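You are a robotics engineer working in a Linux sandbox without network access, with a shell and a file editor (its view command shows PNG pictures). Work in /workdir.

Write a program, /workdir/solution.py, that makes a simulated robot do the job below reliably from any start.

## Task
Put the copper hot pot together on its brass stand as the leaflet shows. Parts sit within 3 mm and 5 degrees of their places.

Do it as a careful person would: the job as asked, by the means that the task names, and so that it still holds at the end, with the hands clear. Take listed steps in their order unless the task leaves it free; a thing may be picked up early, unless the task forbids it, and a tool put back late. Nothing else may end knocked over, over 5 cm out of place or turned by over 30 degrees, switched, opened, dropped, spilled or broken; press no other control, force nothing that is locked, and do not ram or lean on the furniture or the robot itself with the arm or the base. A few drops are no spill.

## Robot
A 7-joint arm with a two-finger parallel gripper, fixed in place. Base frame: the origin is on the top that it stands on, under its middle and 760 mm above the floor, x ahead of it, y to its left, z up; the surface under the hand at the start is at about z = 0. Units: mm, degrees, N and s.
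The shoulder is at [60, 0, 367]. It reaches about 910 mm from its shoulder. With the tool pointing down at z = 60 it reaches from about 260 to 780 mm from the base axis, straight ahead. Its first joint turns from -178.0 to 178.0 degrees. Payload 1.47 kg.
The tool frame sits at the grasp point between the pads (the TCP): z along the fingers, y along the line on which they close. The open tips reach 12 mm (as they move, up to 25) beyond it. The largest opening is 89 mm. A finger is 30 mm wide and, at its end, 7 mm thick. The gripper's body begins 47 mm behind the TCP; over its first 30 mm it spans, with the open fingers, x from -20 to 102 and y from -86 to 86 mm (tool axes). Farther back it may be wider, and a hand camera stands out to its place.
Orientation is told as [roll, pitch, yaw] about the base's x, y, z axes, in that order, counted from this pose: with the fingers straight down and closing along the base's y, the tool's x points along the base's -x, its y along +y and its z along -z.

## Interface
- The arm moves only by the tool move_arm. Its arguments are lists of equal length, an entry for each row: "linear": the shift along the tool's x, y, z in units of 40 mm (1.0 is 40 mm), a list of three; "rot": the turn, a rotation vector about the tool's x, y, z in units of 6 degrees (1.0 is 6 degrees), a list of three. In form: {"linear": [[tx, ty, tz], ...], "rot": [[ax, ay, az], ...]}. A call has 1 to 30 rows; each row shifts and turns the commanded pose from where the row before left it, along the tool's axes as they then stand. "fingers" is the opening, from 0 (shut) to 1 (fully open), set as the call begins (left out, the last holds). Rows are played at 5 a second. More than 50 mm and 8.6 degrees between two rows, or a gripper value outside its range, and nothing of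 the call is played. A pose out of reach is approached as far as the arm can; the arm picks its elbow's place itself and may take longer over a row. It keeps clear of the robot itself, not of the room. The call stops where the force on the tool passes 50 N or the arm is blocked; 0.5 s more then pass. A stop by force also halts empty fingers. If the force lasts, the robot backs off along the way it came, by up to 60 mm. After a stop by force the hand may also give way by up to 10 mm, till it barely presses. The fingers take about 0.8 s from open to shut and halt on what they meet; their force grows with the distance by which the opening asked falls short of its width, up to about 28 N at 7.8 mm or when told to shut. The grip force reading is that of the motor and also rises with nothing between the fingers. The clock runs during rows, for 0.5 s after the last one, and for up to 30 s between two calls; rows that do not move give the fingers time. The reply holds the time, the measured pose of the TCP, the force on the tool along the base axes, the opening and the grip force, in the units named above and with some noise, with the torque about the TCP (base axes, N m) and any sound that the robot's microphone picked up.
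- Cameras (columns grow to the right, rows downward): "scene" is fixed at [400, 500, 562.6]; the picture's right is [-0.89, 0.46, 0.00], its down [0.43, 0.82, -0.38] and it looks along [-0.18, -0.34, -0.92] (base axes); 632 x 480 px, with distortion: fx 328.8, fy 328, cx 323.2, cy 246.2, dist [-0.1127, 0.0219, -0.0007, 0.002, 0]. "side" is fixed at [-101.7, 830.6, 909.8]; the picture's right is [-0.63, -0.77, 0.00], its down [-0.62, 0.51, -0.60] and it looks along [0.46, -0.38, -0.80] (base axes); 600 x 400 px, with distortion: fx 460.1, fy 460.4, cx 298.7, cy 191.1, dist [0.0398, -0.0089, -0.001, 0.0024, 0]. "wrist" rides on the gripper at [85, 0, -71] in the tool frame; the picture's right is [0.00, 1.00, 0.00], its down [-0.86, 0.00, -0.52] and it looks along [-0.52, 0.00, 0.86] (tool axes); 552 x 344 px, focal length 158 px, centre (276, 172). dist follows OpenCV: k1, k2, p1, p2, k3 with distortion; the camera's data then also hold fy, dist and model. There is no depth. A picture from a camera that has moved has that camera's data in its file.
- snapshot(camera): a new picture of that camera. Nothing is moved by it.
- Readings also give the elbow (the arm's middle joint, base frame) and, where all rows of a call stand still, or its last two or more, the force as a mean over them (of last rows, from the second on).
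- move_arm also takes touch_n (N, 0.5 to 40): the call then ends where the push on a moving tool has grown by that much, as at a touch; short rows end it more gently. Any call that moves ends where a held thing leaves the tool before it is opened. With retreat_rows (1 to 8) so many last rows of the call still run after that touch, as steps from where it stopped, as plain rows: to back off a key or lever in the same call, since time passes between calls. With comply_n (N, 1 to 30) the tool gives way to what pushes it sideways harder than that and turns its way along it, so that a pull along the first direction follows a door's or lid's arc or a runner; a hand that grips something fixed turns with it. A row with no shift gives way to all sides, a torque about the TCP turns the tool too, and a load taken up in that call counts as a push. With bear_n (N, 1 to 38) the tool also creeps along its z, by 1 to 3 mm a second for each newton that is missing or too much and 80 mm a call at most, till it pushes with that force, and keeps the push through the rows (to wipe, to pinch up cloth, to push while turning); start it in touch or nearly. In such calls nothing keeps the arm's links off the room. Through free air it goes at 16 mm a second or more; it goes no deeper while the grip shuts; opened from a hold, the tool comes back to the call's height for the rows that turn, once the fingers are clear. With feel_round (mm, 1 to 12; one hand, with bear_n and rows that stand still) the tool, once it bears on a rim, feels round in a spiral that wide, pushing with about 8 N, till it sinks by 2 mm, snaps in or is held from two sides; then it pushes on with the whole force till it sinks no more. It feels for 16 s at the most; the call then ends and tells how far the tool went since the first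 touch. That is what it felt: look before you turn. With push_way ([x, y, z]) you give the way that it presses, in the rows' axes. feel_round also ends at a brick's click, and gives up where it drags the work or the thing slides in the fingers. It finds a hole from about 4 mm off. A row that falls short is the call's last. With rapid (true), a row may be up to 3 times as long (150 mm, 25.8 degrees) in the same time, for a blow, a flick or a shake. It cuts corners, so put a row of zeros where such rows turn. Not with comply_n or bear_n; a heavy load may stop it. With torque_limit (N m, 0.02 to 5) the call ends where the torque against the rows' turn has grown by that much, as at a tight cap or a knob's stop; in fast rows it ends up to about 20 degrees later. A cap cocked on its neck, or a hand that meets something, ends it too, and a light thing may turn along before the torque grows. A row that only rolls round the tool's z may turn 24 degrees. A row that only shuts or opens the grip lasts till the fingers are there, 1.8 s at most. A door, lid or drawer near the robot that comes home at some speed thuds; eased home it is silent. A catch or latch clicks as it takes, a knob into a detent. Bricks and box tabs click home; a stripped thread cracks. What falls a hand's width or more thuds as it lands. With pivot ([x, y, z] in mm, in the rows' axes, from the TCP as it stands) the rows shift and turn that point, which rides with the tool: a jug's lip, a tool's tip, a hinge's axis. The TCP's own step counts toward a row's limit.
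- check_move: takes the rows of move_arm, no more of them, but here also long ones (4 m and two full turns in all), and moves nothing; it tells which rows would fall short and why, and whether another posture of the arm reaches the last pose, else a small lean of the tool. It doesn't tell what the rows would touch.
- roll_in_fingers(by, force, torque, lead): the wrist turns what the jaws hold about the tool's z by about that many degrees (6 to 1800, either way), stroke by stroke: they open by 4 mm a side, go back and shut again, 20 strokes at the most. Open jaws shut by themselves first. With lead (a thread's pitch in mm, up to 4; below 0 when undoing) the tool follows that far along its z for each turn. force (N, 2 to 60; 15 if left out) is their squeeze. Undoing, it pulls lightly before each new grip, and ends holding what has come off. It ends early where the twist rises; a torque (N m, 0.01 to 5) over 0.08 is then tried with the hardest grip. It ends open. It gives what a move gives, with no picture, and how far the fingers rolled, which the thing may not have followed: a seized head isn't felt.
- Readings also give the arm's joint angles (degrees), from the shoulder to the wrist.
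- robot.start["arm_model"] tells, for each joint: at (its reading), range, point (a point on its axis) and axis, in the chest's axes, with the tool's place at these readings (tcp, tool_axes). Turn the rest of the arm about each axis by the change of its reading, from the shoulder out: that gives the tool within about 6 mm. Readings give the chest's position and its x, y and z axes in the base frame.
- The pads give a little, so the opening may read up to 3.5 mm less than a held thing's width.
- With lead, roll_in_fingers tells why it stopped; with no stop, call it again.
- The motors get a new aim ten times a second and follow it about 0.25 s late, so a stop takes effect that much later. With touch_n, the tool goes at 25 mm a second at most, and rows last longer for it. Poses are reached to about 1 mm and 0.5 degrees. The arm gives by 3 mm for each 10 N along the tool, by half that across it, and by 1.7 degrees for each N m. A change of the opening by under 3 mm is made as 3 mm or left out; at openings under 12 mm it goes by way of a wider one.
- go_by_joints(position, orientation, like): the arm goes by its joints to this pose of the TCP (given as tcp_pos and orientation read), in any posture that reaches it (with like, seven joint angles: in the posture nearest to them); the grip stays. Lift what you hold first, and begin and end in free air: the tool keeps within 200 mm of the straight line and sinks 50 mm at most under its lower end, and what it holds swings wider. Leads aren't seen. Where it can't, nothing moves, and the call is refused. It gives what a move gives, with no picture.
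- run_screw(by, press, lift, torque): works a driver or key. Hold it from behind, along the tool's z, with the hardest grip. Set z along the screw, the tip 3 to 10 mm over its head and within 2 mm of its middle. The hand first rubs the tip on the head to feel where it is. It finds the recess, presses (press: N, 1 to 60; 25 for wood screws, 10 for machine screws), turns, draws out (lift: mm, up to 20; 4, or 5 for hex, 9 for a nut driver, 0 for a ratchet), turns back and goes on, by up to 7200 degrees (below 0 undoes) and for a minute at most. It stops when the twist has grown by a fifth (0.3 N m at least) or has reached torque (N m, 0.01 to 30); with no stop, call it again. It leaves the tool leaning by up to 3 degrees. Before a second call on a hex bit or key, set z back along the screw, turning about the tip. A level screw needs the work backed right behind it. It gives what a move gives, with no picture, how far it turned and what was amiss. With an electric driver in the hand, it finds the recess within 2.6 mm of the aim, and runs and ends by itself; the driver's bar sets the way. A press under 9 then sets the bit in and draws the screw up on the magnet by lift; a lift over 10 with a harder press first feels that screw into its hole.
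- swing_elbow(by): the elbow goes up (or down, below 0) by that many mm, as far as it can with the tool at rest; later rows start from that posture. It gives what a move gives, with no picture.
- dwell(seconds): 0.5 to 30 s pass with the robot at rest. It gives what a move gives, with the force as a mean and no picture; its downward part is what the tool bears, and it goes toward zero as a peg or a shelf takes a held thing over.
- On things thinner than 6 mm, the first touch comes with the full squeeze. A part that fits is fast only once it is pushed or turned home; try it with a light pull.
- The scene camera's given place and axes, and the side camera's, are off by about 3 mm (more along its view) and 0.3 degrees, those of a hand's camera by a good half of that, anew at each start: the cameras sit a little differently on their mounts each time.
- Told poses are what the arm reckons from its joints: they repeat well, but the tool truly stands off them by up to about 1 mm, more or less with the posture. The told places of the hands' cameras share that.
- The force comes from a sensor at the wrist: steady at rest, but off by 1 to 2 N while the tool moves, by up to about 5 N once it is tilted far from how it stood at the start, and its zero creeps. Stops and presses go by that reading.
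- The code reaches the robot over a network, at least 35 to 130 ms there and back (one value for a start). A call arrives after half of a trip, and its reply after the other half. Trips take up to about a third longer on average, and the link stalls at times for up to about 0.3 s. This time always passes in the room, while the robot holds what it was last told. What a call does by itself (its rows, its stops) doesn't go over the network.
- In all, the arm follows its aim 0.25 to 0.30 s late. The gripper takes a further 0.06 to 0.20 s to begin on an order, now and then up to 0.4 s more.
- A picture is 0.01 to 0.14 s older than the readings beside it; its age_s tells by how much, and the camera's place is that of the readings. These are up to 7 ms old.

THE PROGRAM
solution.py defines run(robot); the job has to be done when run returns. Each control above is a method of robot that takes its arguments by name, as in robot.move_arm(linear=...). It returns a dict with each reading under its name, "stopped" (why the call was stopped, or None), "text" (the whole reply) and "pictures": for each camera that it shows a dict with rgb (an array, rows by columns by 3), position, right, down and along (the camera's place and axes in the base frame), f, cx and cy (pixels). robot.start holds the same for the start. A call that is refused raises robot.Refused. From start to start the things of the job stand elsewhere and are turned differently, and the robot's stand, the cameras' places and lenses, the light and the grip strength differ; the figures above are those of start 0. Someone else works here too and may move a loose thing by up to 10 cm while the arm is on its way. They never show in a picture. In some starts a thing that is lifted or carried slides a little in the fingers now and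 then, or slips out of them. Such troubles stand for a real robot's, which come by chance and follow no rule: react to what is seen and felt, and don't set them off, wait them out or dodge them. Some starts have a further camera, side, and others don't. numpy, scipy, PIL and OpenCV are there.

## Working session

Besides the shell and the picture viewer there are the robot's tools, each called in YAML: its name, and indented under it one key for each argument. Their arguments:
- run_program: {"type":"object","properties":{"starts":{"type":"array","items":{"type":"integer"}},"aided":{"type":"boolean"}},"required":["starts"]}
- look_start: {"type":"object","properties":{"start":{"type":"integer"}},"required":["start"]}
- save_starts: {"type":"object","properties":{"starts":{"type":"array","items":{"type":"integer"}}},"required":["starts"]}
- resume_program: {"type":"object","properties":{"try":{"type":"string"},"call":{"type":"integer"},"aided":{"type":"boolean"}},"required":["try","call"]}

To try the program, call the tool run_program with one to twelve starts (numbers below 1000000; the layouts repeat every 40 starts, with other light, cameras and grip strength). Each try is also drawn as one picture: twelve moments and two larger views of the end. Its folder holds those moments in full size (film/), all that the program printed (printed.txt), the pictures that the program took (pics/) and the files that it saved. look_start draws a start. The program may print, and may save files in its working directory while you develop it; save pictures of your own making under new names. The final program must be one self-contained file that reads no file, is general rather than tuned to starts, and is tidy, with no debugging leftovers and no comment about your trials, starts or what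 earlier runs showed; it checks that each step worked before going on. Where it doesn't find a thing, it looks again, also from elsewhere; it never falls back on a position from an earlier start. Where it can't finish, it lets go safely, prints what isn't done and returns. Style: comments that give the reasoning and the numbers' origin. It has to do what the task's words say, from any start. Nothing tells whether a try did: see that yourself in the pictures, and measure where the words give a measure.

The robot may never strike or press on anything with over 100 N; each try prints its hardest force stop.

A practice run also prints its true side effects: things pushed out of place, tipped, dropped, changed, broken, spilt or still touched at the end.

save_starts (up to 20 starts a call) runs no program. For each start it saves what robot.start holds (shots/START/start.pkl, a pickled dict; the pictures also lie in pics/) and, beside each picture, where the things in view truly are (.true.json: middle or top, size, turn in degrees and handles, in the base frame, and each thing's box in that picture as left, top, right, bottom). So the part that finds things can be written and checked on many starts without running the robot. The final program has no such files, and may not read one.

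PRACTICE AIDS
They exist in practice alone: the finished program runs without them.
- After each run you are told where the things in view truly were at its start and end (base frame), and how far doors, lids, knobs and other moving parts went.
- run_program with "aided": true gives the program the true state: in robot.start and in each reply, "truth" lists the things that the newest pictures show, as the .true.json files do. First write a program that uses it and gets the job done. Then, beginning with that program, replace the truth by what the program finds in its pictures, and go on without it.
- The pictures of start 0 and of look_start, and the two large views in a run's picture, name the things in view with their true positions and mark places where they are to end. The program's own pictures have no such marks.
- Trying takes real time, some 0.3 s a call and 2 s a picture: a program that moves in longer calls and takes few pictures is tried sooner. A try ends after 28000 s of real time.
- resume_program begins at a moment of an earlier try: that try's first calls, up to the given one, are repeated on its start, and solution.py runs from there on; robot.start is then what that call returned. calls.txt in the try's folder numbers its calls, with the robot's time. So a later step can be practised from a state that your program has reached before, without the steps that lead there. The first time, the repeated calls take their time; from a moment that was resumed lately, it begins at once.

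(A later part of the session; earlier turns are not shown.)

View /tmp/m.png

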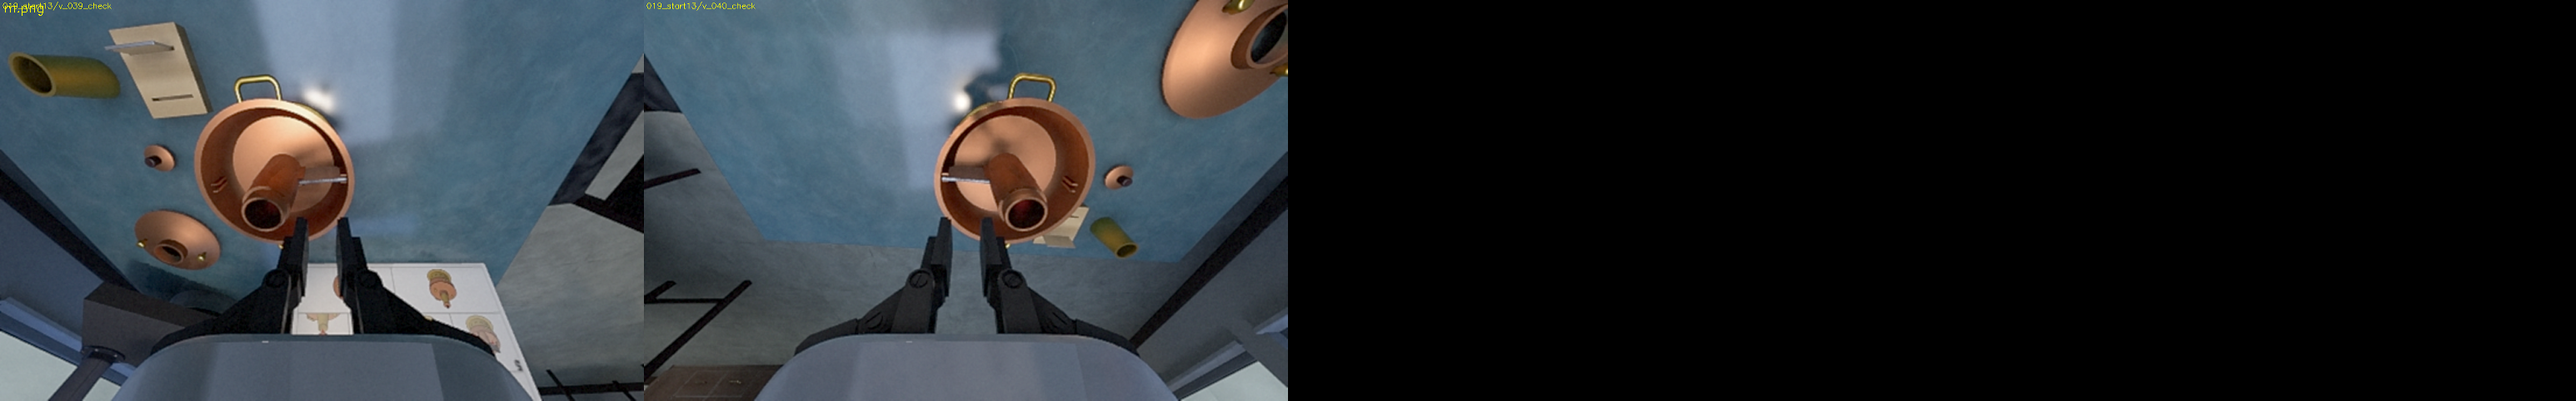

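```bash
cd /workdir && wc -l src/*.py dev/*.py && cat src/a_geometry.py src/b_shapes.py src/c_things.py
```

```text
    95 src/a_geometry.py
   123 src/b_shapes.py
   108 src/c_things.py
   236 src/d_vision.py
   122 src/e_arm.py
   123 src/f_scene.py
   102 src/g_plan.py
   338 src/h_job.py
    24 dev/arm2.py
    53 dev/ba.py
    75 dev/ba2.py
    34 dev/col.py
    28 dev/e1.py
    38 dev/e2.py
    30 dev/e3.py
    65 dev/e4.py
    17 dev/e5.py
    19 dev/e6.py
    10 dev/e7.py
     7 dev/e8.py
     7 dev/ed.py
    15 dev/hm.py
    34 dev/lib.py
    85 dev/lib0.py
     6 dev/m.py
     9 dev/models0.py
    14 dev/mont.py
    15 dev/play.py
    26 dev/side.py
    55 dev/spy.py
    11 dev/sv.py
    10 dev/t1.py
    24 dev/t2.py
     4 dev/t3.py
    16 dev/top.py
     6 dev/tr.py
     9 dev/truth.py
  1993 total
import collections
import copy
import functools

import cv2
import numpy as np
from scipy import ndimage
from scipy.spatial import KDTree
from scipy.spatial.transform import Rotation

# ---------------------------------------------------------------- geometry
# Lengths are in mm and angles in degrees. A pose is a 4 x 4 matrix.

X, Y, Z = np.eye(3)


def pose(place=(0, 0, 0), axes=np.eye(3)):
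    result = np.eye(4)
    result[:3, :3], result[:3, 3] = axes, place
    return result


def turn(vector, about=(0, 0, 0)):
    """The turn by a rotation vector about a point."""
    axes = Rotation.from_rotvec(vector, degrees=True).as_matrix()
    return pose(about - axes @ about, axes)


def raised(p, height):
    return pose(height * Z) @ p


def inverse(p):
    return pose(-p[:3, :3].T @ p[:3, 3], p[:3, :3].T)


def moved(p, points):
    return points @ p[:3, :3].T + p[:3, 3]


def nudged(p, change, about):
    """A pose shifted by change[:3] and turned by change[3:] about a point."""
    return pose(change[:3]) @ turn(change[3:], about) @ p


def turn_between(a, b):
    return Rotation.from_matrix(b[:3, :3] @ a[:3, :3].T).as_rotvec(degrees=True)


def unspun(p, like):
    """A pose turned about its own z till it is as near to another as it gets."""
    own = inverse(p) @ like
    return p @ turn(heading((own[0, 0] + own[1, 1], own[1, 0] - own[0, 1])) * Z)


def apart(a, b):
    return norm(a[:3, 3] - b[:3, 3])


def norm(vectors):
    return np.linalg.norm(vectors, axis=-1)


def unit(vectors):
    return vectors / (norm(vectors)[..., None] + 1e-9)


def heading(vector):
    return np.degrees(np.arctan2(vector[1], vector[0]))


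def toward(angle):
    """The level unit vector with this heading."""
    angle = np.radians(angle)
    return np.stack([np.cos(angle), np.sin(angle), 0 * angle], -1)


def wrapped(angle, period=360):
    return (angle + period / 2) % period - period / 2


def tilt(p):
    return np.degrees(np.arccos(np.clip(p[2, 2], -1, 1)))


def grid(*ranges):
    return np.stack(np.meshgrid(*ranges, indexing="ij"), -1).reshape(-1, len(ranges)).astype(float)


def along(a, b, spacing):
    """Points spread evenly between two points."""
    count = int(norm(b - a) / spacing) + 1
    return a + (np.arange(count)[:, None] + 0.5) / count * (b - a)


# ------------------------------------------------------------------ shapes

class Solid:
    """A body of one colour, made from a flat outline that runs anticlockwise.

    A corner with a third entry is too blunt or too hidden to show in a picture.
    """
    CELL, MARGIN = 0.5, 30

    def __init__(self, colour, outline, at=pose()):
        self.colour, self.at = colour, at
        self.corners = np.array([corner[:2] for corner in outline], float)
        self.sharp = [len(corner) == 2 for corner in outline]
        self.sides = list(zip(self.corners, np.roll(self.corners, -1, 0)))

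    def tabulate(self, sides):
        """Tables the signed distance to the outline, so that it is one look-up later."""
        self.low = self.corners.min(0) - self.MARGIN
        xs, ys = (np.arange(a, b + self.MARGIN, self.CELL) for a, b in zip(self.low, self.corners.max(0)))
        cells = grid(xs, ys)
        nearest, inside = np.inf, False
        for a, b in sides:
            share = np.clip((cells - a) @ (b - a) / norm(b - a) ** 2, 0, 1)
            nearest = np.minimum(nearest, norm(cells - a - share[:, None] * (b - a)))
            level = (a[1] > cells[:, 1]) != (b[1] > cells[:, 1])
            inside ^= level & (cells[:, 0] < a[0] + (cells[:, 1] - a[1]) * (b[0] - a[0]) / (b[1] - a[1] + 1e-9))
        self.table = np.where(inside, -nearest, nearest).reshape(len(xs), len(ys))

    def flat_distance(self, u, v):
        u, v = (u - self.low[0]) / self.CELL, (v - self.low[1]) / self.CELL
        i, j = np.clip(u, 0, self.table.shape[0] - 1), np.clip(v, 0, self.table.shape[1] - 1)
        return self.table[(i + 0.5).astype(int), (j + 0.5).astype(int)] + self.CELL * np.hypot(u - i, v - j)


class Turned(Solid):
    """An outline in (radius, z), turned about z."""

    def __init__(self, colour, outline, at=pose()):
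        super().__init__(colour, outline, at)
        self.sides = [(a, b) for a, b in self.sides if a[0] + b[0] > 0]
        self.tabulate(self.sides)
        self.skin = np.concatenate([self.circle(*p, 4) for a, b in self.sides for p in along(a, b, 4)])

    @staticmethod
    def circle(radius, z, spacing):
        count = int(2 * np.pi * radius / spacing) + 1
        return radius * toward((np.arange(count) + 0.5) * 360 / count) + z * Z

    def distance(self, points):
        return self.flat_distance(np.hypot(points[..., 0], points[..., 1]), points[..., 2])

    def edges(self, eye, spacing):
        """Points and directions on the creases, and on the contours as seen from the eye."""
        for (radius, z), sharp in zip(self.corners, self.sharp):
            if sharp and radius > 0:
                points = self.circle(radius, z, spacing)
                yield points, np.cross(Z, points)
        for (r0, z0), (r1, z1) in self.sides:
            if abs(z1 - z0) > 5:
                cosine = (r0 + (r1 - r0) * (eye[2] - z0) / (z1 - z0)) / (norm(eye[:2]) + 1e-9)
                for side in (-1, 1) if abs(cosine) < 1 else ():
                    out = toward(heading(eye) + side * np.degrees(np.arccos(cosine)))
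                    a, b = r0 * out + z0 * Z, r1 * out + z1 * Z
                    yield along(a, b, spacing), b - a


class Plate(Solid):
    """An outline in (x, z) with a thickness along y."""

    def __init__(self, colour, outline, thickness, at=pose()):
        super().__init__(colour, outline, at)
        self.half = thickness / 2
        self.tabulate(self.sides)
        low, high = self.corners.min(0), self.corners.max(0)
        spans = (low[0], high[0]), (-self.half, self.half), (low[1], high[1])
        points = grid(*(np.linspace(a, b, int((b - a) / 4) + 2) for a, b in spans))
        self.skin = points[abs(self.distance(points)) < 0.5]

    def distance(self, points):
        flat, across = self.flat_distance(points[..., 0], points[..., 2]), abs(points[..., 1]) - self.half
        return np.where((flat > 0) & (across > 0), np.hypot(flat, across), np.maximum(flat, across))

    def edges(self, eye, spacing):
        for (x0, z0), (x1, z1) in self.sides:
            a, b, half = x0 * X + z0 * Z, x1 * X + z1 * Z, self.half * Y
            for start, end in (a - half, b - half), (a + half, b + half), (a - half, a + half):
                yield along(start, end, spacing), end - start


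class Shape:
    """A thing's solids. Its origin is the middle of its underside, with z up."""

    def __init__(self, *solids):
        self.solids, self.round = solids, all(isinstance(s, Turned) and not s.at[:3, 3].any() for s in solids)
        fitted = len(solids) > 1 and not self.round and not solids[0].at[:3, 3].any()
        self.body, self.fittings = (Shape(solids[0]), Shape(*solids[1:])) if fitted else (self, None)
        self.skin = np.concatenate([moved(s.at, s.skin) for s in solids])
        self.colours = np.concatenate([[s.colour] * len(s.skin) for s in solids])
        self.sample = np.random.default_rng(0).permutation(len(self.skin))[:300]
        self.height, self.radius = self.skin[:, 2].max(), norm(self.skin[:, :2]).max()
        self.middle = Z * self.height / 2
        self.bound = norm(self.skin - self.middle).max()

    def distance(self, at, points, limit=30):
        """Signed distance of points from the thing at that pose, told up to a limit."""
        result = np.full(points.shape[:-1], float(limit))
        offsets = points - moved(at, self.middle)
        near = np.einsum("...i,...i", offsets, offsets) < (self.bound + limit) ** 2
        if near.any():
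            each = [s.distance(moved(inverse(at @ s.at), points[near])) for s in self.solids]
            result[near] = np.minimum(np.min(each, 0), limit)
        return result

    def edges(self, at, eye, spacing):
        points, directions = [], []
        for solid in self.solids:
            frame = at @ solid.at
            for some, direction in solid.edges(moved(inverse(frame), eye), spacing):
                points.append(moved(frame, some))
                directions.append(np.broadcast_to(unit(direction) @ frame[:3, :3].T, some.shape))
        return np.concatenate(points), np.concatenate(directions)


def box(colour, x0, x1, y0, y1, z0, z1):
    return Plate(colour, [(x0, z0), (x1, z0), (x1, z1), (x0, z1)], y1 - y0, pose(Y * (y0 + y1) / 2))


def twice(solid):
    """A solid and its twin half a turn round."""
    twin = copy.copy(solid)
    twin.at = turn(180 * Z) @ solid.at
    return solid, twin


# The kit's dimensions, measured in close pictures of it and with the fingers.
DULL = None
DIVIDER = Shape(Plate("steel", [(-26, 0), (14, 0), (26, 16.5), (26, 41), (-26, 41)], 3))
SHAPES = {
    "stand": Shape(Turned("brass", [
        (0, 0), (77.5, 0, DULL), (77.5, 3), (60.5, 8), (61, 54, DULL), (64, 54, DULL), (64, 58), (58.3, 58),
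        (57.5, 8), (26, 8, DULL), (26, 15, DULL), (24, 15), (23, 8, DULL), (0, 8)])),
    "cup": Shape(
        Turned("steel", [(0, 0), (20, 0, DULL), (22, 1.5), (21.6, 30), (20.6, 26, DULL), (0, 26)]),
        Turned("pink", [(0, 26), (20.6, 26, DULL), (20.6, 28), (0, 28)])),
    "ring": Shape(Turned("black", [
        (23, 0), (26, 0), (26, 10.6), (15, 11), (15, 20), (11.5, 20), (11.5, 8), (23, 8, DULL)])),
    "pot": Shape(
        Turned("copper", [
            (53, 0, DULL), (56, 0), (56, 8, DULL), (67, 8, DULL), (79, 26, DULL), (80, 56, DULL), (84.4, 60),
            (77.5, 60), (76.5, 28, DULL), (66, 11.5), (23, 12), (21.3, 100), (17.5, 100, DULL),
            (17.5, 112, DULL), (15, 112), (20, 8, DULL), (53, 8, DULL)]),
        *twice(Plate("brass", [
            (15, 80), (20, 80), (20, 97), (14, 103), (-14, 103), (-20, 97), (-20, 80), (-15, 80), (-15, 94),
            (-11, 98), (11, 98), (15, 94)], 2, pose(48 * Z) @ turn(90 * X)))),
    "first divider": DIVIDER,
    "second divider": DIVIDER,
    "lid": Shape(
        Turned("copper", [
            (72, 0, DULL), (75, 0), (76, 6, DULL), (82.2, 7.8), (26.8, 23.4), (27, 37), (23, 37),
            (23, 21, DULL), (72, 6, DULL)]),
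        *twice(Turned("brass", [
            (0, 15), (3.5, 15, DULL), (3.5, 24, DULL), (7, 25, DULL), (7, 32), (0, 33)], pose(55 * X)))),
    "flue": Shape(Turned("brass", [(19.7, 0), (23, 0), (19, 66), (15.2, 66)])),
    "cap": Shape(
        Turned("copper", [(0, 0), (13, 0), (13.5, 8, DULL), (21, 8, DULL), (21, 10.5), (7.2, 15.3), (0, 15.3)]),
        Turned("black", [(0, 14), (7.5, 14, DULL), (7.5, 28.5), (0, 30)])),
    "rack": Shape(box("wood", -37.5, 37.5, -45, 45, 0, 18)),
    "leaflet": Shape(Plate("paper", [(-97, 1), (-94, 0), (58, 264), (55, 265)], 420, turn(90 * Z))),
    "pedestal": Shape(box("black", -150, 145, -140, 235, 0, 100)),  # the plate that the arm stands on
}

# A grip: the width there, how low on the part the fingers may reach, and how much higher than
# that a leaning pad's edge may cross the part's axis (a third of the band that can be held).
Grip = collections.namedtuple("Grip", "width low rise")
# A step of the leaflet: what the part goes on, where on that, how deep it goes in, after what turn
# it looks the same again, the tilts at which it can lie on the table, and its grips, the best first.
Step = collections.namedtuple("Step", "base seat depth period tilts grips")
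ROUND = 15  # a round part is tried at every 15 degrees
STEPS = {
    "cup": Step("stand", 8 * Z, 7, ROUND, (0, 90, 180), [Grip(43.6, 12, 6), Grip(43.6, 4, 9)]),
    "ring": Step("cup", 22 * Z, 8, ROUND, (0, 90, 180), [Grip(51.2, 2.5, 2.5)]),
    "pot": Step("stand", 50 * Z, 8, 180, (0,), [Grip(45.6, 58, 12), Grip(44.8, 70, 10)]),
    "first divider": Step("pot", (50, 0, 12), 110, 360, (90, -90), [Grip(3, 22, 7)]),
    "second divider": Step("pot", (50, 0, 12), 110, 360, (90, -90), [Grip(3, 22, 7)]),
    "lid": Step("pot", 54.5 * Z, 37, 180, (0,), [Grip(53, 25.5, 4)]),
    "flue": Step("pot", 100 * Z, 12, ROUND, (0, 93.5, 180), [Grip(43.7, 14, 15), Grip(41.5, 34, 10)]),
    "cap": Step("flue", 58 * Z, 8, ROUND, (0, 124, 180), [Grip(16, 16, 4), Grip(42, 3, 2)]),
}
DIVIDERS = "first divider", "second divider"

# ------------------------------------------------------------ hand and arm

OPEN = 89


def tip(gap):
    """How far the finger tips reach beyond the TCP: they swing on links 55 mm long."""
    return np.sqrt(55 ** 2 - (gap / 2 - 9) ** 2) - 29.7


def hand_blocks(gap):
    """The hand as blocks, each spanned between two sections (x0, x1, y0, y1, z) in the tool's axes."""
    y, z = gap / 2, tip(gap)
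    finger = [
        [(-16, 16, y, y + 7, z), (-16, 16, y, y + 7, z - 9)],
        [(-16, 16, y, y + 13, z - 9), (-16, 16, y, y + 14, z - 41)],
        [(-15, 15, y + 3, y + 19, z - 41), (-15, 15, y + 3, y + 22, z - 50)],
        [(-15, 15, y + 3, y + 19, z - 50), (-15, 15, 12, 36, -76)],
        [(-9, 9, y + 8, y + 22, z - 45), (-9, 9, y + 20, 0.8 * y + 51, z - 69)],
        [(-9, 9, y + 20, 0.8 * y + 51, z - 69), (-9, 9, 30, 0.7 * y + 55, -90)]]
    body = [
        [(-20, 20, -40, 40, -47), (-33, 33, -52, 52, -80)],
        [(-55, 33, -52, 52, -80), (-55, 37, -52, 52, -150)],
        [(-40, 40, -50, 50, -150), (-40, 40, -50, 50, -210)],
        [(74, 112, -15, 15, -66), (74, 112, -15, 15, -108)],  # the camera
        [(74, 112, -10, 10, -108), (30, 60, -10, 10, -135)]]  # its strut
    return finger + [[(a, b, -d, -c, e) for a, b, c, d, e in block] for block in finger], body


@functools.cache
def hand_points(gap):
    """Points all over the hand; close together on the fingers, which come nearest to things."""
    points = []
    for blocks, spacing in zip(hand_blocks(gap), (6, 14)):
        for first, last in np.array(blocks):
            for x0, x1, y0, y1, z in np.linspace(first, last, int(abs(last[4] - first[4]) / spacing) + 2):
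                xs, ys = (np.linspace(a, b, int((b - a) / spacing) + 2) for a, b in ((x0, x1), (y0, y1)))
                points += [grid(xs, [y0, y1], [z]), grid([x0, x1], ys[1:-1], [z])]
    return np.concatenate(points)
```

```bash
cd /workdir && cat src/d_vision.py src/e_arm.py
```

```text
# ------------------------------------------------------------------ seeing
# A thing is found by its colour, and then placed exactly by laying the edges of its shape
# on those of the picture. `others` is always a list of (shape, pose) that may hide it.

COLOURS = ["brass", "copper", "pink", "wood", "black", "paper", "steel"]


def ramp(value, zero, one):
    return np.clip((value - zero) / (one - zero), 0, 1)


def likeness(rgb):
    """How much each pixel looks like each of the COLOURS, by ratios that shade doesn't change.

    The bounds lie between the clusters that the materials form under all the lights.
    """
    red, green, blue = cv2.split(np.log(cv2.GaussianBlur(rgb, (0, 0), 1) + 12))
    a, b, bright = red - green, green - blue, red - np.median(red)
    # Black iron has nearly the table's hue, so it is told by being less green than the table round it.
    table = cv2.resize(ndimage.median_filter(np.where(b > -0.05, -0.35, a)[::6, ::6], 15), a.shape[::-1])
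    return np.dstack([
        ramp(b - a, 0.1, 0.25) * ramp(b, -0.1, 0.05),
        ramp(a - b, 0, 0.08) * ramp(a, 0.03, 0.18) * ramp(b, -0.15, -0.03),
        ramp(a, 0.05, 0.2) * ramp(b, -0.05, -0.15),
        ramp(abs(b - a - 0.06), 0.2, 0.1) * ramp(b, -0.05, 0.03) * ramp(a, 0.3, 0.23),
        ramp(a - table, 0.03, 0.12) * ramp(b, 0.1, 0) * ramp(a, 0.3, 0.15) * ramp(bright, 0.6, 0.3),
        ramp(a, -0.25, -0.15) * ramp(a, 0.15, 0.08) * ramp(b, 0.1, 0.03) * ramp(bright, 0.3, 0.6),
        np.ones_like(a)])  # steel mirrors any colour


class View:
    """A picture made ready for matching. The hulls are sets of points round what the robot hides in it."""

    def __init__(self, picture, hulls, mount=pose()):
        self.told = pose(picture["position"], np.transpose([picture[k] for k in ("right", "down", "along")]))
        self.focal = np.array([picture["f"], picture.get("fy", picture["f"])])
        self.centre, self.lens = np.array([picture["cx"], picture["cy"]]) - 0.5, picture.get("dist")
        self.remount(mount)
        rgb = np.asarray(picture["rgb"], np.float32)
        self.colours = likeness(rgb)
        opposed = np.float32([[0.33, 0.34, 0.33], [0.7, 0, -0.7], [0.5, -1, 0.5]])
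        self.image = np.log(cv2.GaussianBlur(rgb, (0, 0), 0.6) + 40) @ opposed.T
        # Each pixel's edge direction as a doubled angle: of length 1 on a clear edge and 0 in the grain.
        down, right = np.gradient(self.image, axis=(0, 1))
        xx, xy, yy = (cv2.GaussianBlur(p.sum(2), (0, 0), 0.8) for p in (right * right, right * down, down * down))
        self.slant = np.dstack([xx - yy, 2 * xy]) / (xx + yy + 3 * np.median(xx + yy))[..., None]
        self.broad_slant = cv2.GaussianBlur(self.slant, (0, 0), 1.5)
        self.open = np.zeros(rgb.shape[:2], bool)
        self.open[3:-3, 3:-3] = True
        for hull in hulls:
            self.open &= ~self.cover(hull)

    def remount(self, mount):
        self.camera = self.told @ mount
        self.eye = self.camera[:3, 3]

    def project(self, points):
        seen = (points - self.eye) @ self.camera[:3, :3]
        flat = seen[..., :2] / np.maximum(seen[..., 2:], 1)
        if self.lens is not None:
            k1, k2, p1, p2, k3 = self.lens
            square = np.minimum((flat ** 2).sum(-1, keepdims=True), 2.5)  # the model folds back beyond the picture
            flat = (flat * (1 + square * (k1 + square * (k2 + square * k3)))
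                    + 2 * flat * np.clip(flat @ (p2, p1), -0.1, 0.1)[..., None] + square * (p2, p1))
        return flat * self.focal + self.centre

    def cover(self, points):
        """The pixels within the points' hull, and two more all round."""
        mask = np.zeros(self.open.shape, np.uint8)
        points = points[(points - self.eye) @ self.camera[:3, 2] > 10]
        if len(points):
            cv2.fillConvexPoly(mask, cv2.convexHull(self.project(points).round().astype(np.int32)), 1)
        return cv2.dilate(mask, np.ones((5, 5))) > 0

    def read(self, layer, points):
        pixels = np.clip(self.project(points) + 0.5, 0, np.array(layer.shape[1::-1]) - 1).astype(int)
        return layer[pixels[..., 1], pixels[..., 0]]

    def clear(self, points, things):
        """Which points have a line of sight to the camera past these things."""
        clear, ahead = np.ones(len(points), bool), unit(self.eye - points)
        for shape, at in things:
            middle = moved(at, shape.middle) - points
            close = clear & (norm(np.cross(ahead, middle)) < shape.bound)
            steps = np.arange(-shape.bound, shape.bound, 2) + (ahead * middle).sum(1)[close, None]
            rays = points[close, None] + ahead[close, None] * np.maximum(steps, 1.5)[..., None]
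            clear[close] = shape.distance(at, rays, 1).min(1) > -0.5
        return clear

    def outline(self, shape, at, others):
        """The edge points that show, their normals in the picture, and their share of an open view."""
        pixel = norm(moved(at, shape.middle) - self.eye) / self.focal[0]
        points, directions = shape.edges(at, self.eye, max(min(2 * pixel, 4), shape.bound / 20))
        keep = self.clear(points, [(shape, at)])
        count = keep.sum()
        keep &= self.read(self.open, points)
        keep[keep] = self.clear(points[keep], others)
        return points[keep], self.normals(points[keep], directions[keep]), keep.sum() / (count + 1)

    def normals(self, points, directions):
        return unit(self.project(points + 0.1 * directions) - self.project(points))[..., ::-1] * (1, -1)

    def agreement(self, slant, points, normals):
        """1 where the picture has an edge with this normal at each point, 0 for chance."""
        x, y = np.moveaxis(normals, -1, 0)
        doubled = np.stack([x * x - y * y, 2 * x * y], -1)
        return (self.read(slant, points) * doubled).sum((-1, -2)) / (x.shape[-1] + 1)

    def nearest_edges(self, points, normals, reach):
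        """For each point the best edge within reach along its normal, to a part of a pixel, and its weight."""
        pixels, steps = self.project(points), np.arange(-reach - 1, reach + 1.1, 0.25)
        lines = (pixels[:, None] + normals[:, None] * steps[:, None]).astype(np.float32)
        values = cv2.remap(self.image, lines, None, cv2.INTER_CUBIC, borderMode=cv2.BORDER_REPLICATE)
        slope, steps = norm(values[:, 4:] - values[:, :-4]), steps[3:-3]
        before, here, after = slope[:, :-2], slope[:, 1:-1], slope[:, 2:]
        merit = (here > before) * (here >= after) * here * np.exp(-(steps / reach) ** 2)
        best = np.arange(len(points)), merit.argmax(1)
        before, here, after = before[best], here[best], after[best]
        offset = steps[best[1]] + 0.125 * np.clip((before - after) / (before - 2 * here + after - 1e-9), -1, 1)
        return pixels + normals * offset[:, None], (merit[best] > 0) * here ** 2 / (here ** 2 + 0.06 ** 2)

    def unexplained(self, things):
        """The colours that these things don't account for; nothing of the leaflet's drawings counts."""
        layers = self.colours * self.open[..., None]
        for shape, at in things:
            for solid in shape.solids:
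                layer = slice(None) if solid.colour == "paper" else COLOURS.index(solid.colour)
                layers[self.cover(moved(at @ solid.at, solid.skin[::5])), layer] = 0
        return layers


def quality(shape, at, views, others):
    """How well the pictures show this thing at this pose: 0.5 to 0.9 where it is so."""
    total = weight = 0
    skin, colours = moved(at, shape.skin[shape.sample]), [COLOURS.index(c) for c in shape.colours[shape.sample]]
    for view in views:
        points, normals, share = view.outline(shape, at, others)
        seen = view.read(view.open, skin) & view.clear(skin, [(shape, at)] + others)
        if share > 0.2 and seen.any():
            colour = view.read(view.colours, skin)[np.arange(len(skin)), colours][seen].mean()
            total += share * view.agreement(view.slant, points, normals) * ramp(colour, 0, 0.6)
            weight += share
    return total / max(weight, 0.5)


def align(sightings, y, reaches):
    """Lays outlines on the pictures' edges, which it seeks within each of the reaches in turn.

    sightings(y) lists (view, shape, pose, others) for the unknowns y. These are counted in their
    own expected spread, so that what the pictures don't tell goes to zero.
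    """
    for reach in reaches:
        marks = []
        for index, (view, shape, at, others) in enumerate(sightings(y)):
            points, normals, _ = view.outline(shape, at, others)
            if len(points):
                marks.append((index, moved(inverse(at), points), normals, *view.nearest_edges(points, normals, reach)))
        if not marks:
            break

        def misfit(y):
            now = sightings(y)
            return np.concatenate([((now[i][0].project(moved(now[i][2], own)) - found) * normals).sum(1)
                                   for i, own, normals, found, _ in marks])

        errors, change, ones = misfit(y), 0 * y, np.eye(len(y))
        slopes = np.array([(misfit(y + 0.01 * step) - errors) / 0.01 for step in ones])
        for trust in np.geomspace(reach, reach / 4, 5):  # far-off edges count for less and less
            weights = np.concatenate([m[4] for m in marks]) / (1 + ((errors + change @ slopes) / trust) ** 2)
            change = -np.linalg.solve(slopes * weights @ slopes.T + ones, slopes @ (weights * errors) + y)
        y = y + change
    return y


def fit(shape, at, views, others, slack, axes=np.eye(3), trials=1200):
    """The pose near `at` that suits the pictures best; slack is how far it may shift and turn in these axes."""
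    spread, y = np.kron(np.eye(2), axes) * slack, np.zeros(6)

    def placed(y):
        return nudged(at, spread @ y, moved(at, shape.middle))

    for scale in 1, 0.3:
        steps = scale * np.r_[[0 * y], np.random.default_rng(0).uniform(-1, 1, (trials, 6))]
        shifts, turns = np.split(steps @ spread.T, 2, axis=1)
        turns = Rotation.from_rotvec(-turns, degrees=True).as_matrix()
        middle, merit = moved(placed(y), shape.middle), -0.003 * norm(steps)
        for view in views:
            points, normals, share = view.outline(shape, placed(y), others)
            some = slice(None, None, len(points) // 120 + 1)
            points = (points[some] - middle) @ turns + middle + shifts[:, None]
            merit += share * view.agreement(view.broad_slant if scale == 1 else view.slant, points, normals[some])
        y = y + steps[merit.argmax()]
    return placed(align(lambda y: [(view, shape, placed(y), others) for view in views], y, (3, 2, 1.5)))


def face(shape, at, views, others):
    """Turns the pot or the lid about its axis to where its handles or knobs are seen; leaves other things."""
    if not shape.fittings:
        return at
    others = others + [(shape.body, at)]
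    return max((at @ turn(angle * Z) for angle in range(-90, 90, 3)),
               key=lambda choice: quality(shape.fittings, choice, views, others))


def guesses(shape, stances, places, views, others, count):
    """Of each stance shifted to each place, those with most of the thing's colour on it and least round it."""
    skin, colours = shape.skin[shape.sample], shape.colours[shape.sample]
    colour = next(solid.colour for solid in shape.solids if solid.colour != "steel")
    skin = skin[colours == colour][:50]
    layers = [(view, view.unexplained(others)[..., COLOURS.index(colour)]) for view in views]
    middles = places + moved(stances[0], skin.mean(0))
    places = places[sum(view.read(cv2.blur(layer, (15, 15)), middles) for view, layer in layers) > 0.15]
    merit = np.zeros((len(places), len(stances)))
    for j, stance in enumerate(stances):
        for sign, points in (1, skin), (-1, 1.7 * skin - 0.7 * skin.mean(0)):
            points = places[:, None] + moved(stance, points)
            merit[:, j] += sign * sum(view.read(layer, points).mean(-1) for view, layer in layers)
    best = []
    while len(best) < count and merit.max(initial=0) > 0.1:
        i, j = np.unravel_index(merit.argmax(), merit.shape)
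        best.append(pose(places[i]) @ stances[j])
        alike = [norm(turn_between(stance, stances[j])) < 40 for stance in stances]
        merit[np.ix_(norm(places - places[i]) < 0.4 * shape.bound, alike)] = 0
    return best


def edge_heading(views, inside, roughly):
    """The heading of the table's edge that lies to the right when one looks roughly along it from inside."""
    headings = roughly + np.arange(-40, 40, 0.5)
    ahead = toward(headings)[:, None, None]
    points = inside + np.cross(ahead, Z) * np.arange(90, 450, 4)[:, None, None] + ahead * np.arange(-400, 400, 20)[:, None]
    merit = sum(view.agreement(view.broad_slant * view.open[..., None], points, view.normals(points, ahead))
                for view in views)
    return headings[merit.max(1).argmax()]


# ------------------------------------------------------------------ moving

BALL = unit(np.array([p for p in grid(*[range(-2, 3)] * 3) if abs(p).max() == 2]))


class Setback(Exception):
    """A step didn't work; the text says what was seen or felt."""


def hand(azimuth, lean=0):
    """The tool's axes with the camera's side toward the azimuth, and the fingers leaning that way."""
    return turn(azimuth * Z) @ turn(-lean * Y) @ turn(180 * X)


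def between(a, b, step, turn_step):
    """Poses on the straight way from a (left out) to b."""
    change = np.r_[b[:3, 3] - a[:3, 3], turn_between(a, b)]
    count = int(max(norm(change[:3]) / step, norm(change[3:]) / turn_step)) + 1
    return [nudged(a, change * (i + 1) / count, a[:3, 3]) for i in range(count)]


class Arm:
    """Moves the tool through poses in the base frame, and knows what the joints allow."""

    def __init__(self, robot):
        self.robot, self.reading = robot, robot.start
        model, chest = robot.start["arm_model"], np.array(robot.start["chest position"])
        self.zero, self.axes, self.pivots = np.array(model["at"]), np.array(model["axis"]), model["point"] + chest
        self.end = pose(model["tcp"] + chest, np.transpose(model["tool_axes"]))
        self.foot = self.pivots[0] * (1, 1, 0)
        self.limits = np.array(model["range"]) + (12, -12)
        self.limits[3] = 42, 175  # the elbow: short of stretched, where it whips round

    @property
    def tool(self):
        axes = Rotation.from_euler("xyz", self.reading["orientation"], degrees=True).as_matrix()
        return pose(self.reading["tcp_pos"], axes * (-1, 1, -1))

    @property
    def gap(self):
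        return self.reading["finger_gap"]

    def azimuth(self, place):
        return heading(place - self.foot)

    def links(self, angles):
        """For rows of joint angles: the tool's poses, and each joint's point and axis."""
        frames, points, axes = np.tile(np.eye(4), (len(angles), 1, 1)), [], []
        for pivot, axis, change in zip(self.pivots, self.axes, (angles - self.zero).T):
            points.append(frames[:, :3, :3] @ pivot + frames[:, :3, 3])
            axes.append(frames[:, :3, :3] @ axis)
            frames[:, :3, :3] = frames[:, :3, :3] @ Rotation.from_rotvec(np.outer(change, axis), degrees=True).as_matrix()
            frames[:, :3, 3] = points[-1] - frames[:, :3, :3] @ pivot
        return frames @ self.end, np.stack(points, 1), np.stack(axes, 1)

    def postures(self, tools):
        """Joint angles with the elbow up for each tool pose, and whether they reach it."""
        tools = np.array(tools)
        first = heading((tools[:, :3, 3] - self.foot).T)
        angles = np.tile([0.0, 20, 0, 110, 0, 45, 0], (len(tools), 1))
        angles[:, 0], angles[:, 6] = first, wrapped(first - 90 - heading(tools[:, :3, 1].T))
        for _ in range(30):
            now, points, axes = self.links(angles)
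            twist = Rotation.from_matrix(tools[:, :3, :3] @ now[:, :3, :3].transpose(0, 2, 1)).as_rotvec()
            error = np.c_[tools[:, :3, 3] - now[:, :3, 3], 200 * twist]
            effect = np.dstack([np.cross(axes, now[:, None, :3, 3] - points), 200 * axes])
            effect[:, 2] = 0  # the third joint would swing the elbow sideways
            step = np.linalg.solve(effect @ effect.transpose(0, 2, 1) + 20 * np.eye(7), effect @ error[..., None])[..., 0]
            angles += np.degrees(step / np.maximum(1, abs(step).max(1, keepdims=True) / 0.3))
            if norm(error).max() < 0.5:
                break
        return angles, (norm(error) < 0.5) & ((angles > self.limits[:, 0]) & (angles < self.limits[:, 1])).all(1)

    def underside(self, angles):
        """For rows of joint angles, points under the forearm and the wrist, taken as 60 mm in radius."""
        joints = self.links(angles)[1]
        middles = np.concatenate([np.linspace(joints[:, 3], joints[:, 4], 6, axis=1), joints[:, 6:]], 1)
        return (middles[:, :, None] + 60 * BALL[BALL[:, 2] <= 0]).reshape(len(angles), -1, 3)

    def hulls(self, camera):
        """Sets of points round the pieces of the robot that a camera sees."""
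        if camera == "wrist":  # the fingers, and the gripper's body across the foot of the picture
            blocks = hand_blocks(self.gap)[0] + [[(-20, 28, -200, 200, -47), (-20, 28, -200, 200, -80)]]
            return [moved(self.tool, np.concatenate([grid(s[:2], s[2:4], s[4:]) for s in block])) for block in blocks]
        joints = [*self.links(np.array([self.reading["joint angles"]]))[1][0], self.tool[:3, 3]]
        return [np.r_[a + 80 * BALL, b + 80 * BALL] for a, b in zip([self.foot] + joints, joints)]

    def play(self, poses, **options):
        """Runs through the poses, one a row. Tells whether a touch ended it; any other stop is a Setback."""
        poses = [*poses, poses[-1]]  # a row at rest lets the arm settle
        for start in range(0, len(poses), 30):
            some = [self.tool] + poses[start:start + 30]  # from the measured pose, so that no error adds up
            steps = [inverse(a) @ b for a, b in zip(some, some[1:])]
            self.reading = self.robot.move_arm(linear=[(s[:3, 3] / 40).tolist() for s in steps],
                                               rot=[(turn_between(pose(), s) / 6).tolist() for s in steps], **options)
            stopped = self.reading["stopped"]
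            if stopped and "as was asked" in stopped:
                return True
            if stopped or apart(self.tool, some[-1]) > 10:
                raise Setback((stopped or "the arm fell short").split(": ", 1)[-1].split(";")[0])
        return False

    def go(self, *way, step=25, **options):
        """Goes straight from pose to pose, in rows of at most `step` mm and 7.5 degrees."""
        fine = [p for a, b in zip((self.tool,) + way, way) for p in between(a, b, step / 5, 1.5)]
        rows = [self.tool]
        for now, following in zip(fine, fine[1:]):
            if apart(rows[-1], following) > step or norm(turn_between(rows[-1], following)) > 7.5:
                rows.append(now)
        return self.play(rows[1:] + fine[-1:], **options)

    def fingers(self, gap):
        self.play([self.tool], fingers=min(gap / OPEN, 1))

    def swing_to(self, goal):
        """Goes by the joints, which also brings the elbow up. Only for use high above everything."""
        orientation = Rotation.from_matrix(goal[:3, :3] * (-1, 1, -1)).as_euler("xyz", degrees=True)
        self.reading = self.robot.go_by_joints(position=goal[:3, 3].tolist(), orientation=orientation.tolist(),
                                               like=self.postures([goal])[0][0].tolist())
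        self.play([self.tool])
```

```bash
cd /workdir && cat src/f_scene.py src/g_plan.py
```

```text
# --------------------------------------------------------- where things are

SEEN = 0.42  # the least quality that counts as a sighting


class Scene:
    """Every thing's pose, kept up to date from pictures."""

    def __init__(self, arm):
        self.arm, self.mount = arm, pose()
        self.at = {"pedestal": pose()}
        self.on = {}  # what a part sits in, where it doesn't stand on the table

    def look(self, camera="wrist"):
        picture = self.arm.robot.snapshot(camera=camera)["pictures"][camera]
        return View(picture, self.arm.hulls(camera), self.mount if camera == "wrist" else pose())

    def others(self, *names):
        return [(SHAPES[name], at) for name, at in self.at.items() if name not in names]

    def middle(self, name):
        return moved(self.at[name], SHAPES[name].middle)

    def bottom(self, name):
        return self.bottom(self.on[name]) if name in self.on else name

    def move(self, name, to):
        """Gives a thing a new pose; what sits in it goes along."""
        for part in [part for part, base in self.on.items() if base == name]:
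            self.move(part, to @ inverse(self.at[name]) @ self.at[part])
        self.at[name] = to

    def refit(self, name, views, *slacks, axes=np.eye(3)):
        """Corrects a thing's pose, and tells whether the pictures show it there.

        A later, wider slack is only used where it suits the pictures clearly better.
        """
        shape, others = SHAPES[name], self.others(name)
        fits = [fit(shape, self.at[name], views, others, slack, axes) for slack in slacks]
        if shape.fittings and len(views) > 1:
            fits = [fit(shape, face(shape, at, views, others), views, others, (0.5, 0.5, 0, 0, 0, 3)) for at in fits]
        merits = np.array([quality(shape, at, views, others) for at in fits])
        best = (merits - 0.1 * np.arange(len(fits))).argmax()
        if merits[best] > SEEN:
            self.move(name, unspun(fits[best], self.at[name]) if shape.round else fits[best])
        return merits[best] > SEEN

    def search(self, name, views, stances, places, others, slack):
        """The best of these stances at these places, as (quality, pose)."""
        shape, found = SHAPES[name], [(0, None)]
        for at in guesses(shape, stances, places, views, others, 5):
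            at = face(shape, fit(shape, at, views, others, slack), views, others)
            at = fit(shape, at, views, others, slack)
            found.append((quality(shape, at, views, others), at))
            if found[-1][0] > 0.65:  # no false match comes near that
                break
        return max(found, key=lambda entry: entry[0])

    def search_table(self, name, views, tilts, centre, reach):
        """Seeks a thing that rests on the table at one of these tilts."""
        shape = SHAPES[name]
        stances = [turn(angle * X) for angle in tilts]
        stances = [raised(turn(angle * Z) @ stance, -moved(stance, shape.skin)[:, 2].min()) for stance in stances
                   for angle in ([0] if shape.round and abs(stance[2, 2]) > 0.99 else range(0, 360, 15))]
        pitch = shape.bound / 8
        span = np.arange(-reach, reach, pitch)
        return self.search(name, views, stances, grid(span + centre[0], span + centre[1], [0]), self.others(name),
                           (1.5 * pitch + 2, 1.5 * pitch + 2, 0, 0, 0, 10))

    def refresh(self, view, held=None):
        """Finds again what this picture should show and doesn't: someone may have moved it by 10 cm."""
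        views = [view]
        for name in [name for name in self.at if name not in ("pedestal", held, *DIVIDERS)]:
            shape, at, others = SHAPES[name], self.at[name], self.others(name)
            if view.outline(shape, at, others)[2] < 0.5 or quality(shape, at, [view], others) > 0.3:
                continue
            views[1:] = views[1:] or [self.look("scene")]
            stack = [other for other in self.at if self.bottom(other) == self.bottom(name)]
            middle, pitch = self.middle(name), shape.bound / 8
            stances = [turn(angle * Z, middle) @ at for angle in ([0] if shape.round else range(-45, 46, 15))]
            span = np.arange(-120, 120, pitch)
            merit, now = self.search(name, views, stances, grid(span, span, [0]), self.others(*stack),
                                     (pitch + 3, pitch + 3, 0, 0, 0, 10 * (not shape.round)))
            if merit > SEEN and apart(now, at) > 12:
                print(f"The {name} has moved by {apart(now, at):.0f} mm.")
                self.move(self.bottom(name), now @ inverse(at) @ self.at[self.bottom(name)])

    def calibrate(self, views):
        """Finds how the hand's camera sits on its mount, from pictures of the stand taken all round."""
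        start, others = self.at["stand"], self.others("stand")
        spread = np.array([1.5, 1.5, 2, 0.2, 0.2, 0.2, 4, 4, 0.5])  # the mount's stated errors, and the stand's

        def sightings(y):
            change = spread * y
            self.mount, self.at["stand"] = pose(change[:3]) @ turn(change[3:6]), pose(change[6:]) @ start
            for view in views:
                view.remount(self.mount)
            return [(view, SHAPES["stand"], self.at["stand"], others) for view in views]

        sightings(align(sightings, np.zeros(9), (5, 3, 2, 1.5)))

    def outside(self, places):
        """How far places lie outside the ground that the things stood on, which is surely table."""
        return np.array([-cv2.pointPolygonTest(self.ground, tuple(place[:2]), True) for place in places])

    def mark_ground(self):
        feet = [moved(at, shape.skin[shape.skin[:, 2] < 10]) for shape, at in self.others("pedestal")]
        self.ground = cv2.convexHull(np.concatenate(feet)[:, :2].astype(np.float32))

    def skyline(self, held):
        """A function that tells for points how high things stand within 15 mm of them."""
        heights, cell = np.zeros((600, 600), np.float32), 4

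        def cells(points):
            return tuple(np.moveaxis(np.clip(points[..., :2] / cell + 300, 0, 599).astype(int), -1, 0))

        for shape, at in self.others(held):
            skin = moved(at, shape.skin)
            np.maximum.at(heights, cells(skin), skin[:, 2])
        heights = cv2.dilate(heights, cv2.getStructuringElement(cv2.MORPH_ELLIPSE, (9, 9)))
        return lambda points: heights[cells(points)]


# ---------------------------------------------------------------- planning

SPARE = 16  # by so much the fingers open beyond a part's width

# How a part is moved: the grip's width, the tool's pose on the part, and the part's pose at the end.
Move = collections.namedtuple("Move", "cost width hold goal")


def hold(grip, lean):
    """The tool's pose on a part: the pads' lowest corner at the grip's height, and their ends across its axis."""
    sine, cosine = np.sin(np.radians(abs(lean))), np.cos(np.radians(lean))
    side = 1 if lean >= 0 else -1
    beside = min(16 * cosine - 8 * sine, grip.rise * cosine / (sine + 1e-9))
    return pose((-side * beside, 0, grip.low)) @ hand(0, lean) @ pose((16 * side, 0, -tip(grip.width)))


def awkwardness(arm, scene, name, tools, width):
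    """For each tool pose, how tight it is for the open hand and for the joints; infinite where it won't do."""
    angles, reached = arm.postures(tools)
    own = raised(pose(), tip(width) - tip(width + SPARE))[:3, 3] + hand_points(width + SPARE)
    points, under = np.array([moved(tool, own) for tool in tools]), arm.underside(angles)
    # The tips' place is known to a millimetre; farther up, the hand's model is rough and needs more room.
    need = np.minimum(1.5 + 0.15 * (tip(width) - own[:, 2]), 7)
    need = np.r_[need, need[::3], [10] * under.shape[1]]
    points = np.concatenate([points, points[:, ::3] + 25 * Z, under], 1)  # also on the way down
    rooms = [(shape.distance(at, points) / need).min(1) for shape, at in scene.others(name)]
    rooms = np.array(rooms + [(points[..., 2] / need).min(1)])
    cost = 3 * (np.maximum(3 - rooms, 0) ** 2).sum(0) + (angles[:, 6] / 80) ** 4 + (angles[:, 4] / 30) ** 2
    return np.where(reached & (rooms.min(0) >= 1), cost + np.maximum(55 - angles[:, 3], 0) / 3, np.inf)


def best_move(arm, scene, name, goals, period):
    """The handiest way to take a part and set it at one of the goals, turned by any multiple of the period."""
    spins = np.arange(0, 360, 180 if name in DIVIDERS else ROUND)
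    change = spins[None] - spins[:, None]
    best = Move(np.inf, None, None, None)
    for lean in 0, 15, -15, 30, -30, 45, -45, 60, -60, 75, -75:
        for rank, grip in enumerate(STEPS[name].grips):
            least = 0.4 * abs(lean) + 5 * (lean < 0) + 10 * rank  # leaning back puts the camera low
            if least >= best.cost:
                continue
            holds = [turn(spin * Z) @ hold(grip, lean) for spin in spins]
            taking = least + awkwardness(arm, scene, name, scene.at[name] @ holds, grip.width)
            if name in DIVIDERS:
                taking[1] += 20  # held this way round, the chimney hides it from the camera
            for goal in goals if taking.min() < best.cost else ():
                cost = taking[:, None] + awkwardness(arm, scene, name, goal @ holds, grip.width)
                cost[change % period != 0] = np.inf
                i, j = np.unravel_index(cost.argmin(), cost.shape)
                if cost[i, j] < best.cost:
                    best = Move(cost[i, j], grip.width, holds[i], goal @ turn(change[i, j] * Z))
    return best


def free_spot(arm, scene, name):
    """A roomy place on the table in easy reach, and if possible on the way from a part to the stand."""
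    radius, span = SHAPES[name].radius, np.arange(-700, 700, 15)
    spots = arm.foot + grid(span, span, [0])
    spots = spots[abs(norm(spots - arm.foot) - 480) < 180]  # where the hand gets down upright
    spots = spots[scene.outside(spots) < -radius]
    skins = np.concatenate([moved(at, shape.skin[::10]) for shape, at in scene.others(name)])
    room = KDTree(skins[:, :2]).query(spots[:, :2])[0] - radius
    detour = norm(spots - scene.middle(name)) + norm(spots - scene.middle("stand"))
    return pose(spots[(detour + 15 * np.maximum(50 - room, 0)).argmin()])


def route(arm, scene, goal, held=None):
    """Poses that lead the hand, and what it holds, past or over everything to the goal or to above it.

    A part is carried close over the table, and round things rather than over them, so that it
    does no harm if it falls.
    """
    ends = []
    for end in arm.tool, goal:  # as lean and roll against the arm, so the wrist never turns through its stop
        own = turn(-arm.azimuth(end[:3, 3]) * Z) @ end
        lean = unit(np.cross(own[:3, 2], Z)) * (180 - tilt(own))
        ends.append([*end[:3, 3], *lean, heading((turn(-lean) @ own)[:, 0])])
    chord = (goal - arm.tool)[:3, 3] * (1, 1, 0)
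    shares = np.linspace(0, 1, int(max(norm(chord) / 8, abs(np.diff(ends, axis=0)[0, 3:]).max() / 5)) + 2)
    stations = np.linspace(*ends, len(shares))
    body = hand_points(round(arm.gap))
    if held:
        body = np.r_[body, moved(inverse(arm.tool) @ scene.at[held], SHAPES[held].skin[::2])]
    skyline, choices = scene.skyline(held), []
    for bow in (0, 0.15, -0.15, 0.3, -0.3, 0.45, -0.45) if norm(chord) > 100 else (0,):
        places = stations[:, :3] + bow * np.outer(np.sin(np.pi * shares), np.cross(Z, chord))
        way = np.array([pose(place) @ turn(arm.azimuth(place) * Z) @ turn(station[3:6]) @ hand(station[6])
                        for place, station in zip(places, stations)])
        angles, reached = arm.postures(way)
        points = np.concatenate([[moved(p, body) for p in way], arm.underside(angles)], 1)
        tops = skyline(points)
        heights = lowest = places[:, 2] + (tops + np.where(tops > 0, 28, 20) - points[..., 2]).max(1)
        if not held:  # an empty hand keeps above the parts, wherever someone may have put them
            heights = np.maximum(heights, max(min(places[[0, -1], 2]), min(norm(chord), 170)))
        heights = np.minimum(np.maximum.accumulate(heights), np.maximum.accumulate(heights[::-1])[::-1])  # no dips
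        way[:, 2, 3] = heights
        cost = (1 + 2.5 * bow ** 2) * heights.mean() + 1000 * (~reached).mean()
        cost += 5 * max(scene.outside(places).max(), 0) if held else 0
        choices.append((cost, [*way, raised(goal, max(lowest[-1] - goal[2, 3], 0))]))
    return min(choices, key=lambda choice: choice[0])[1]
```

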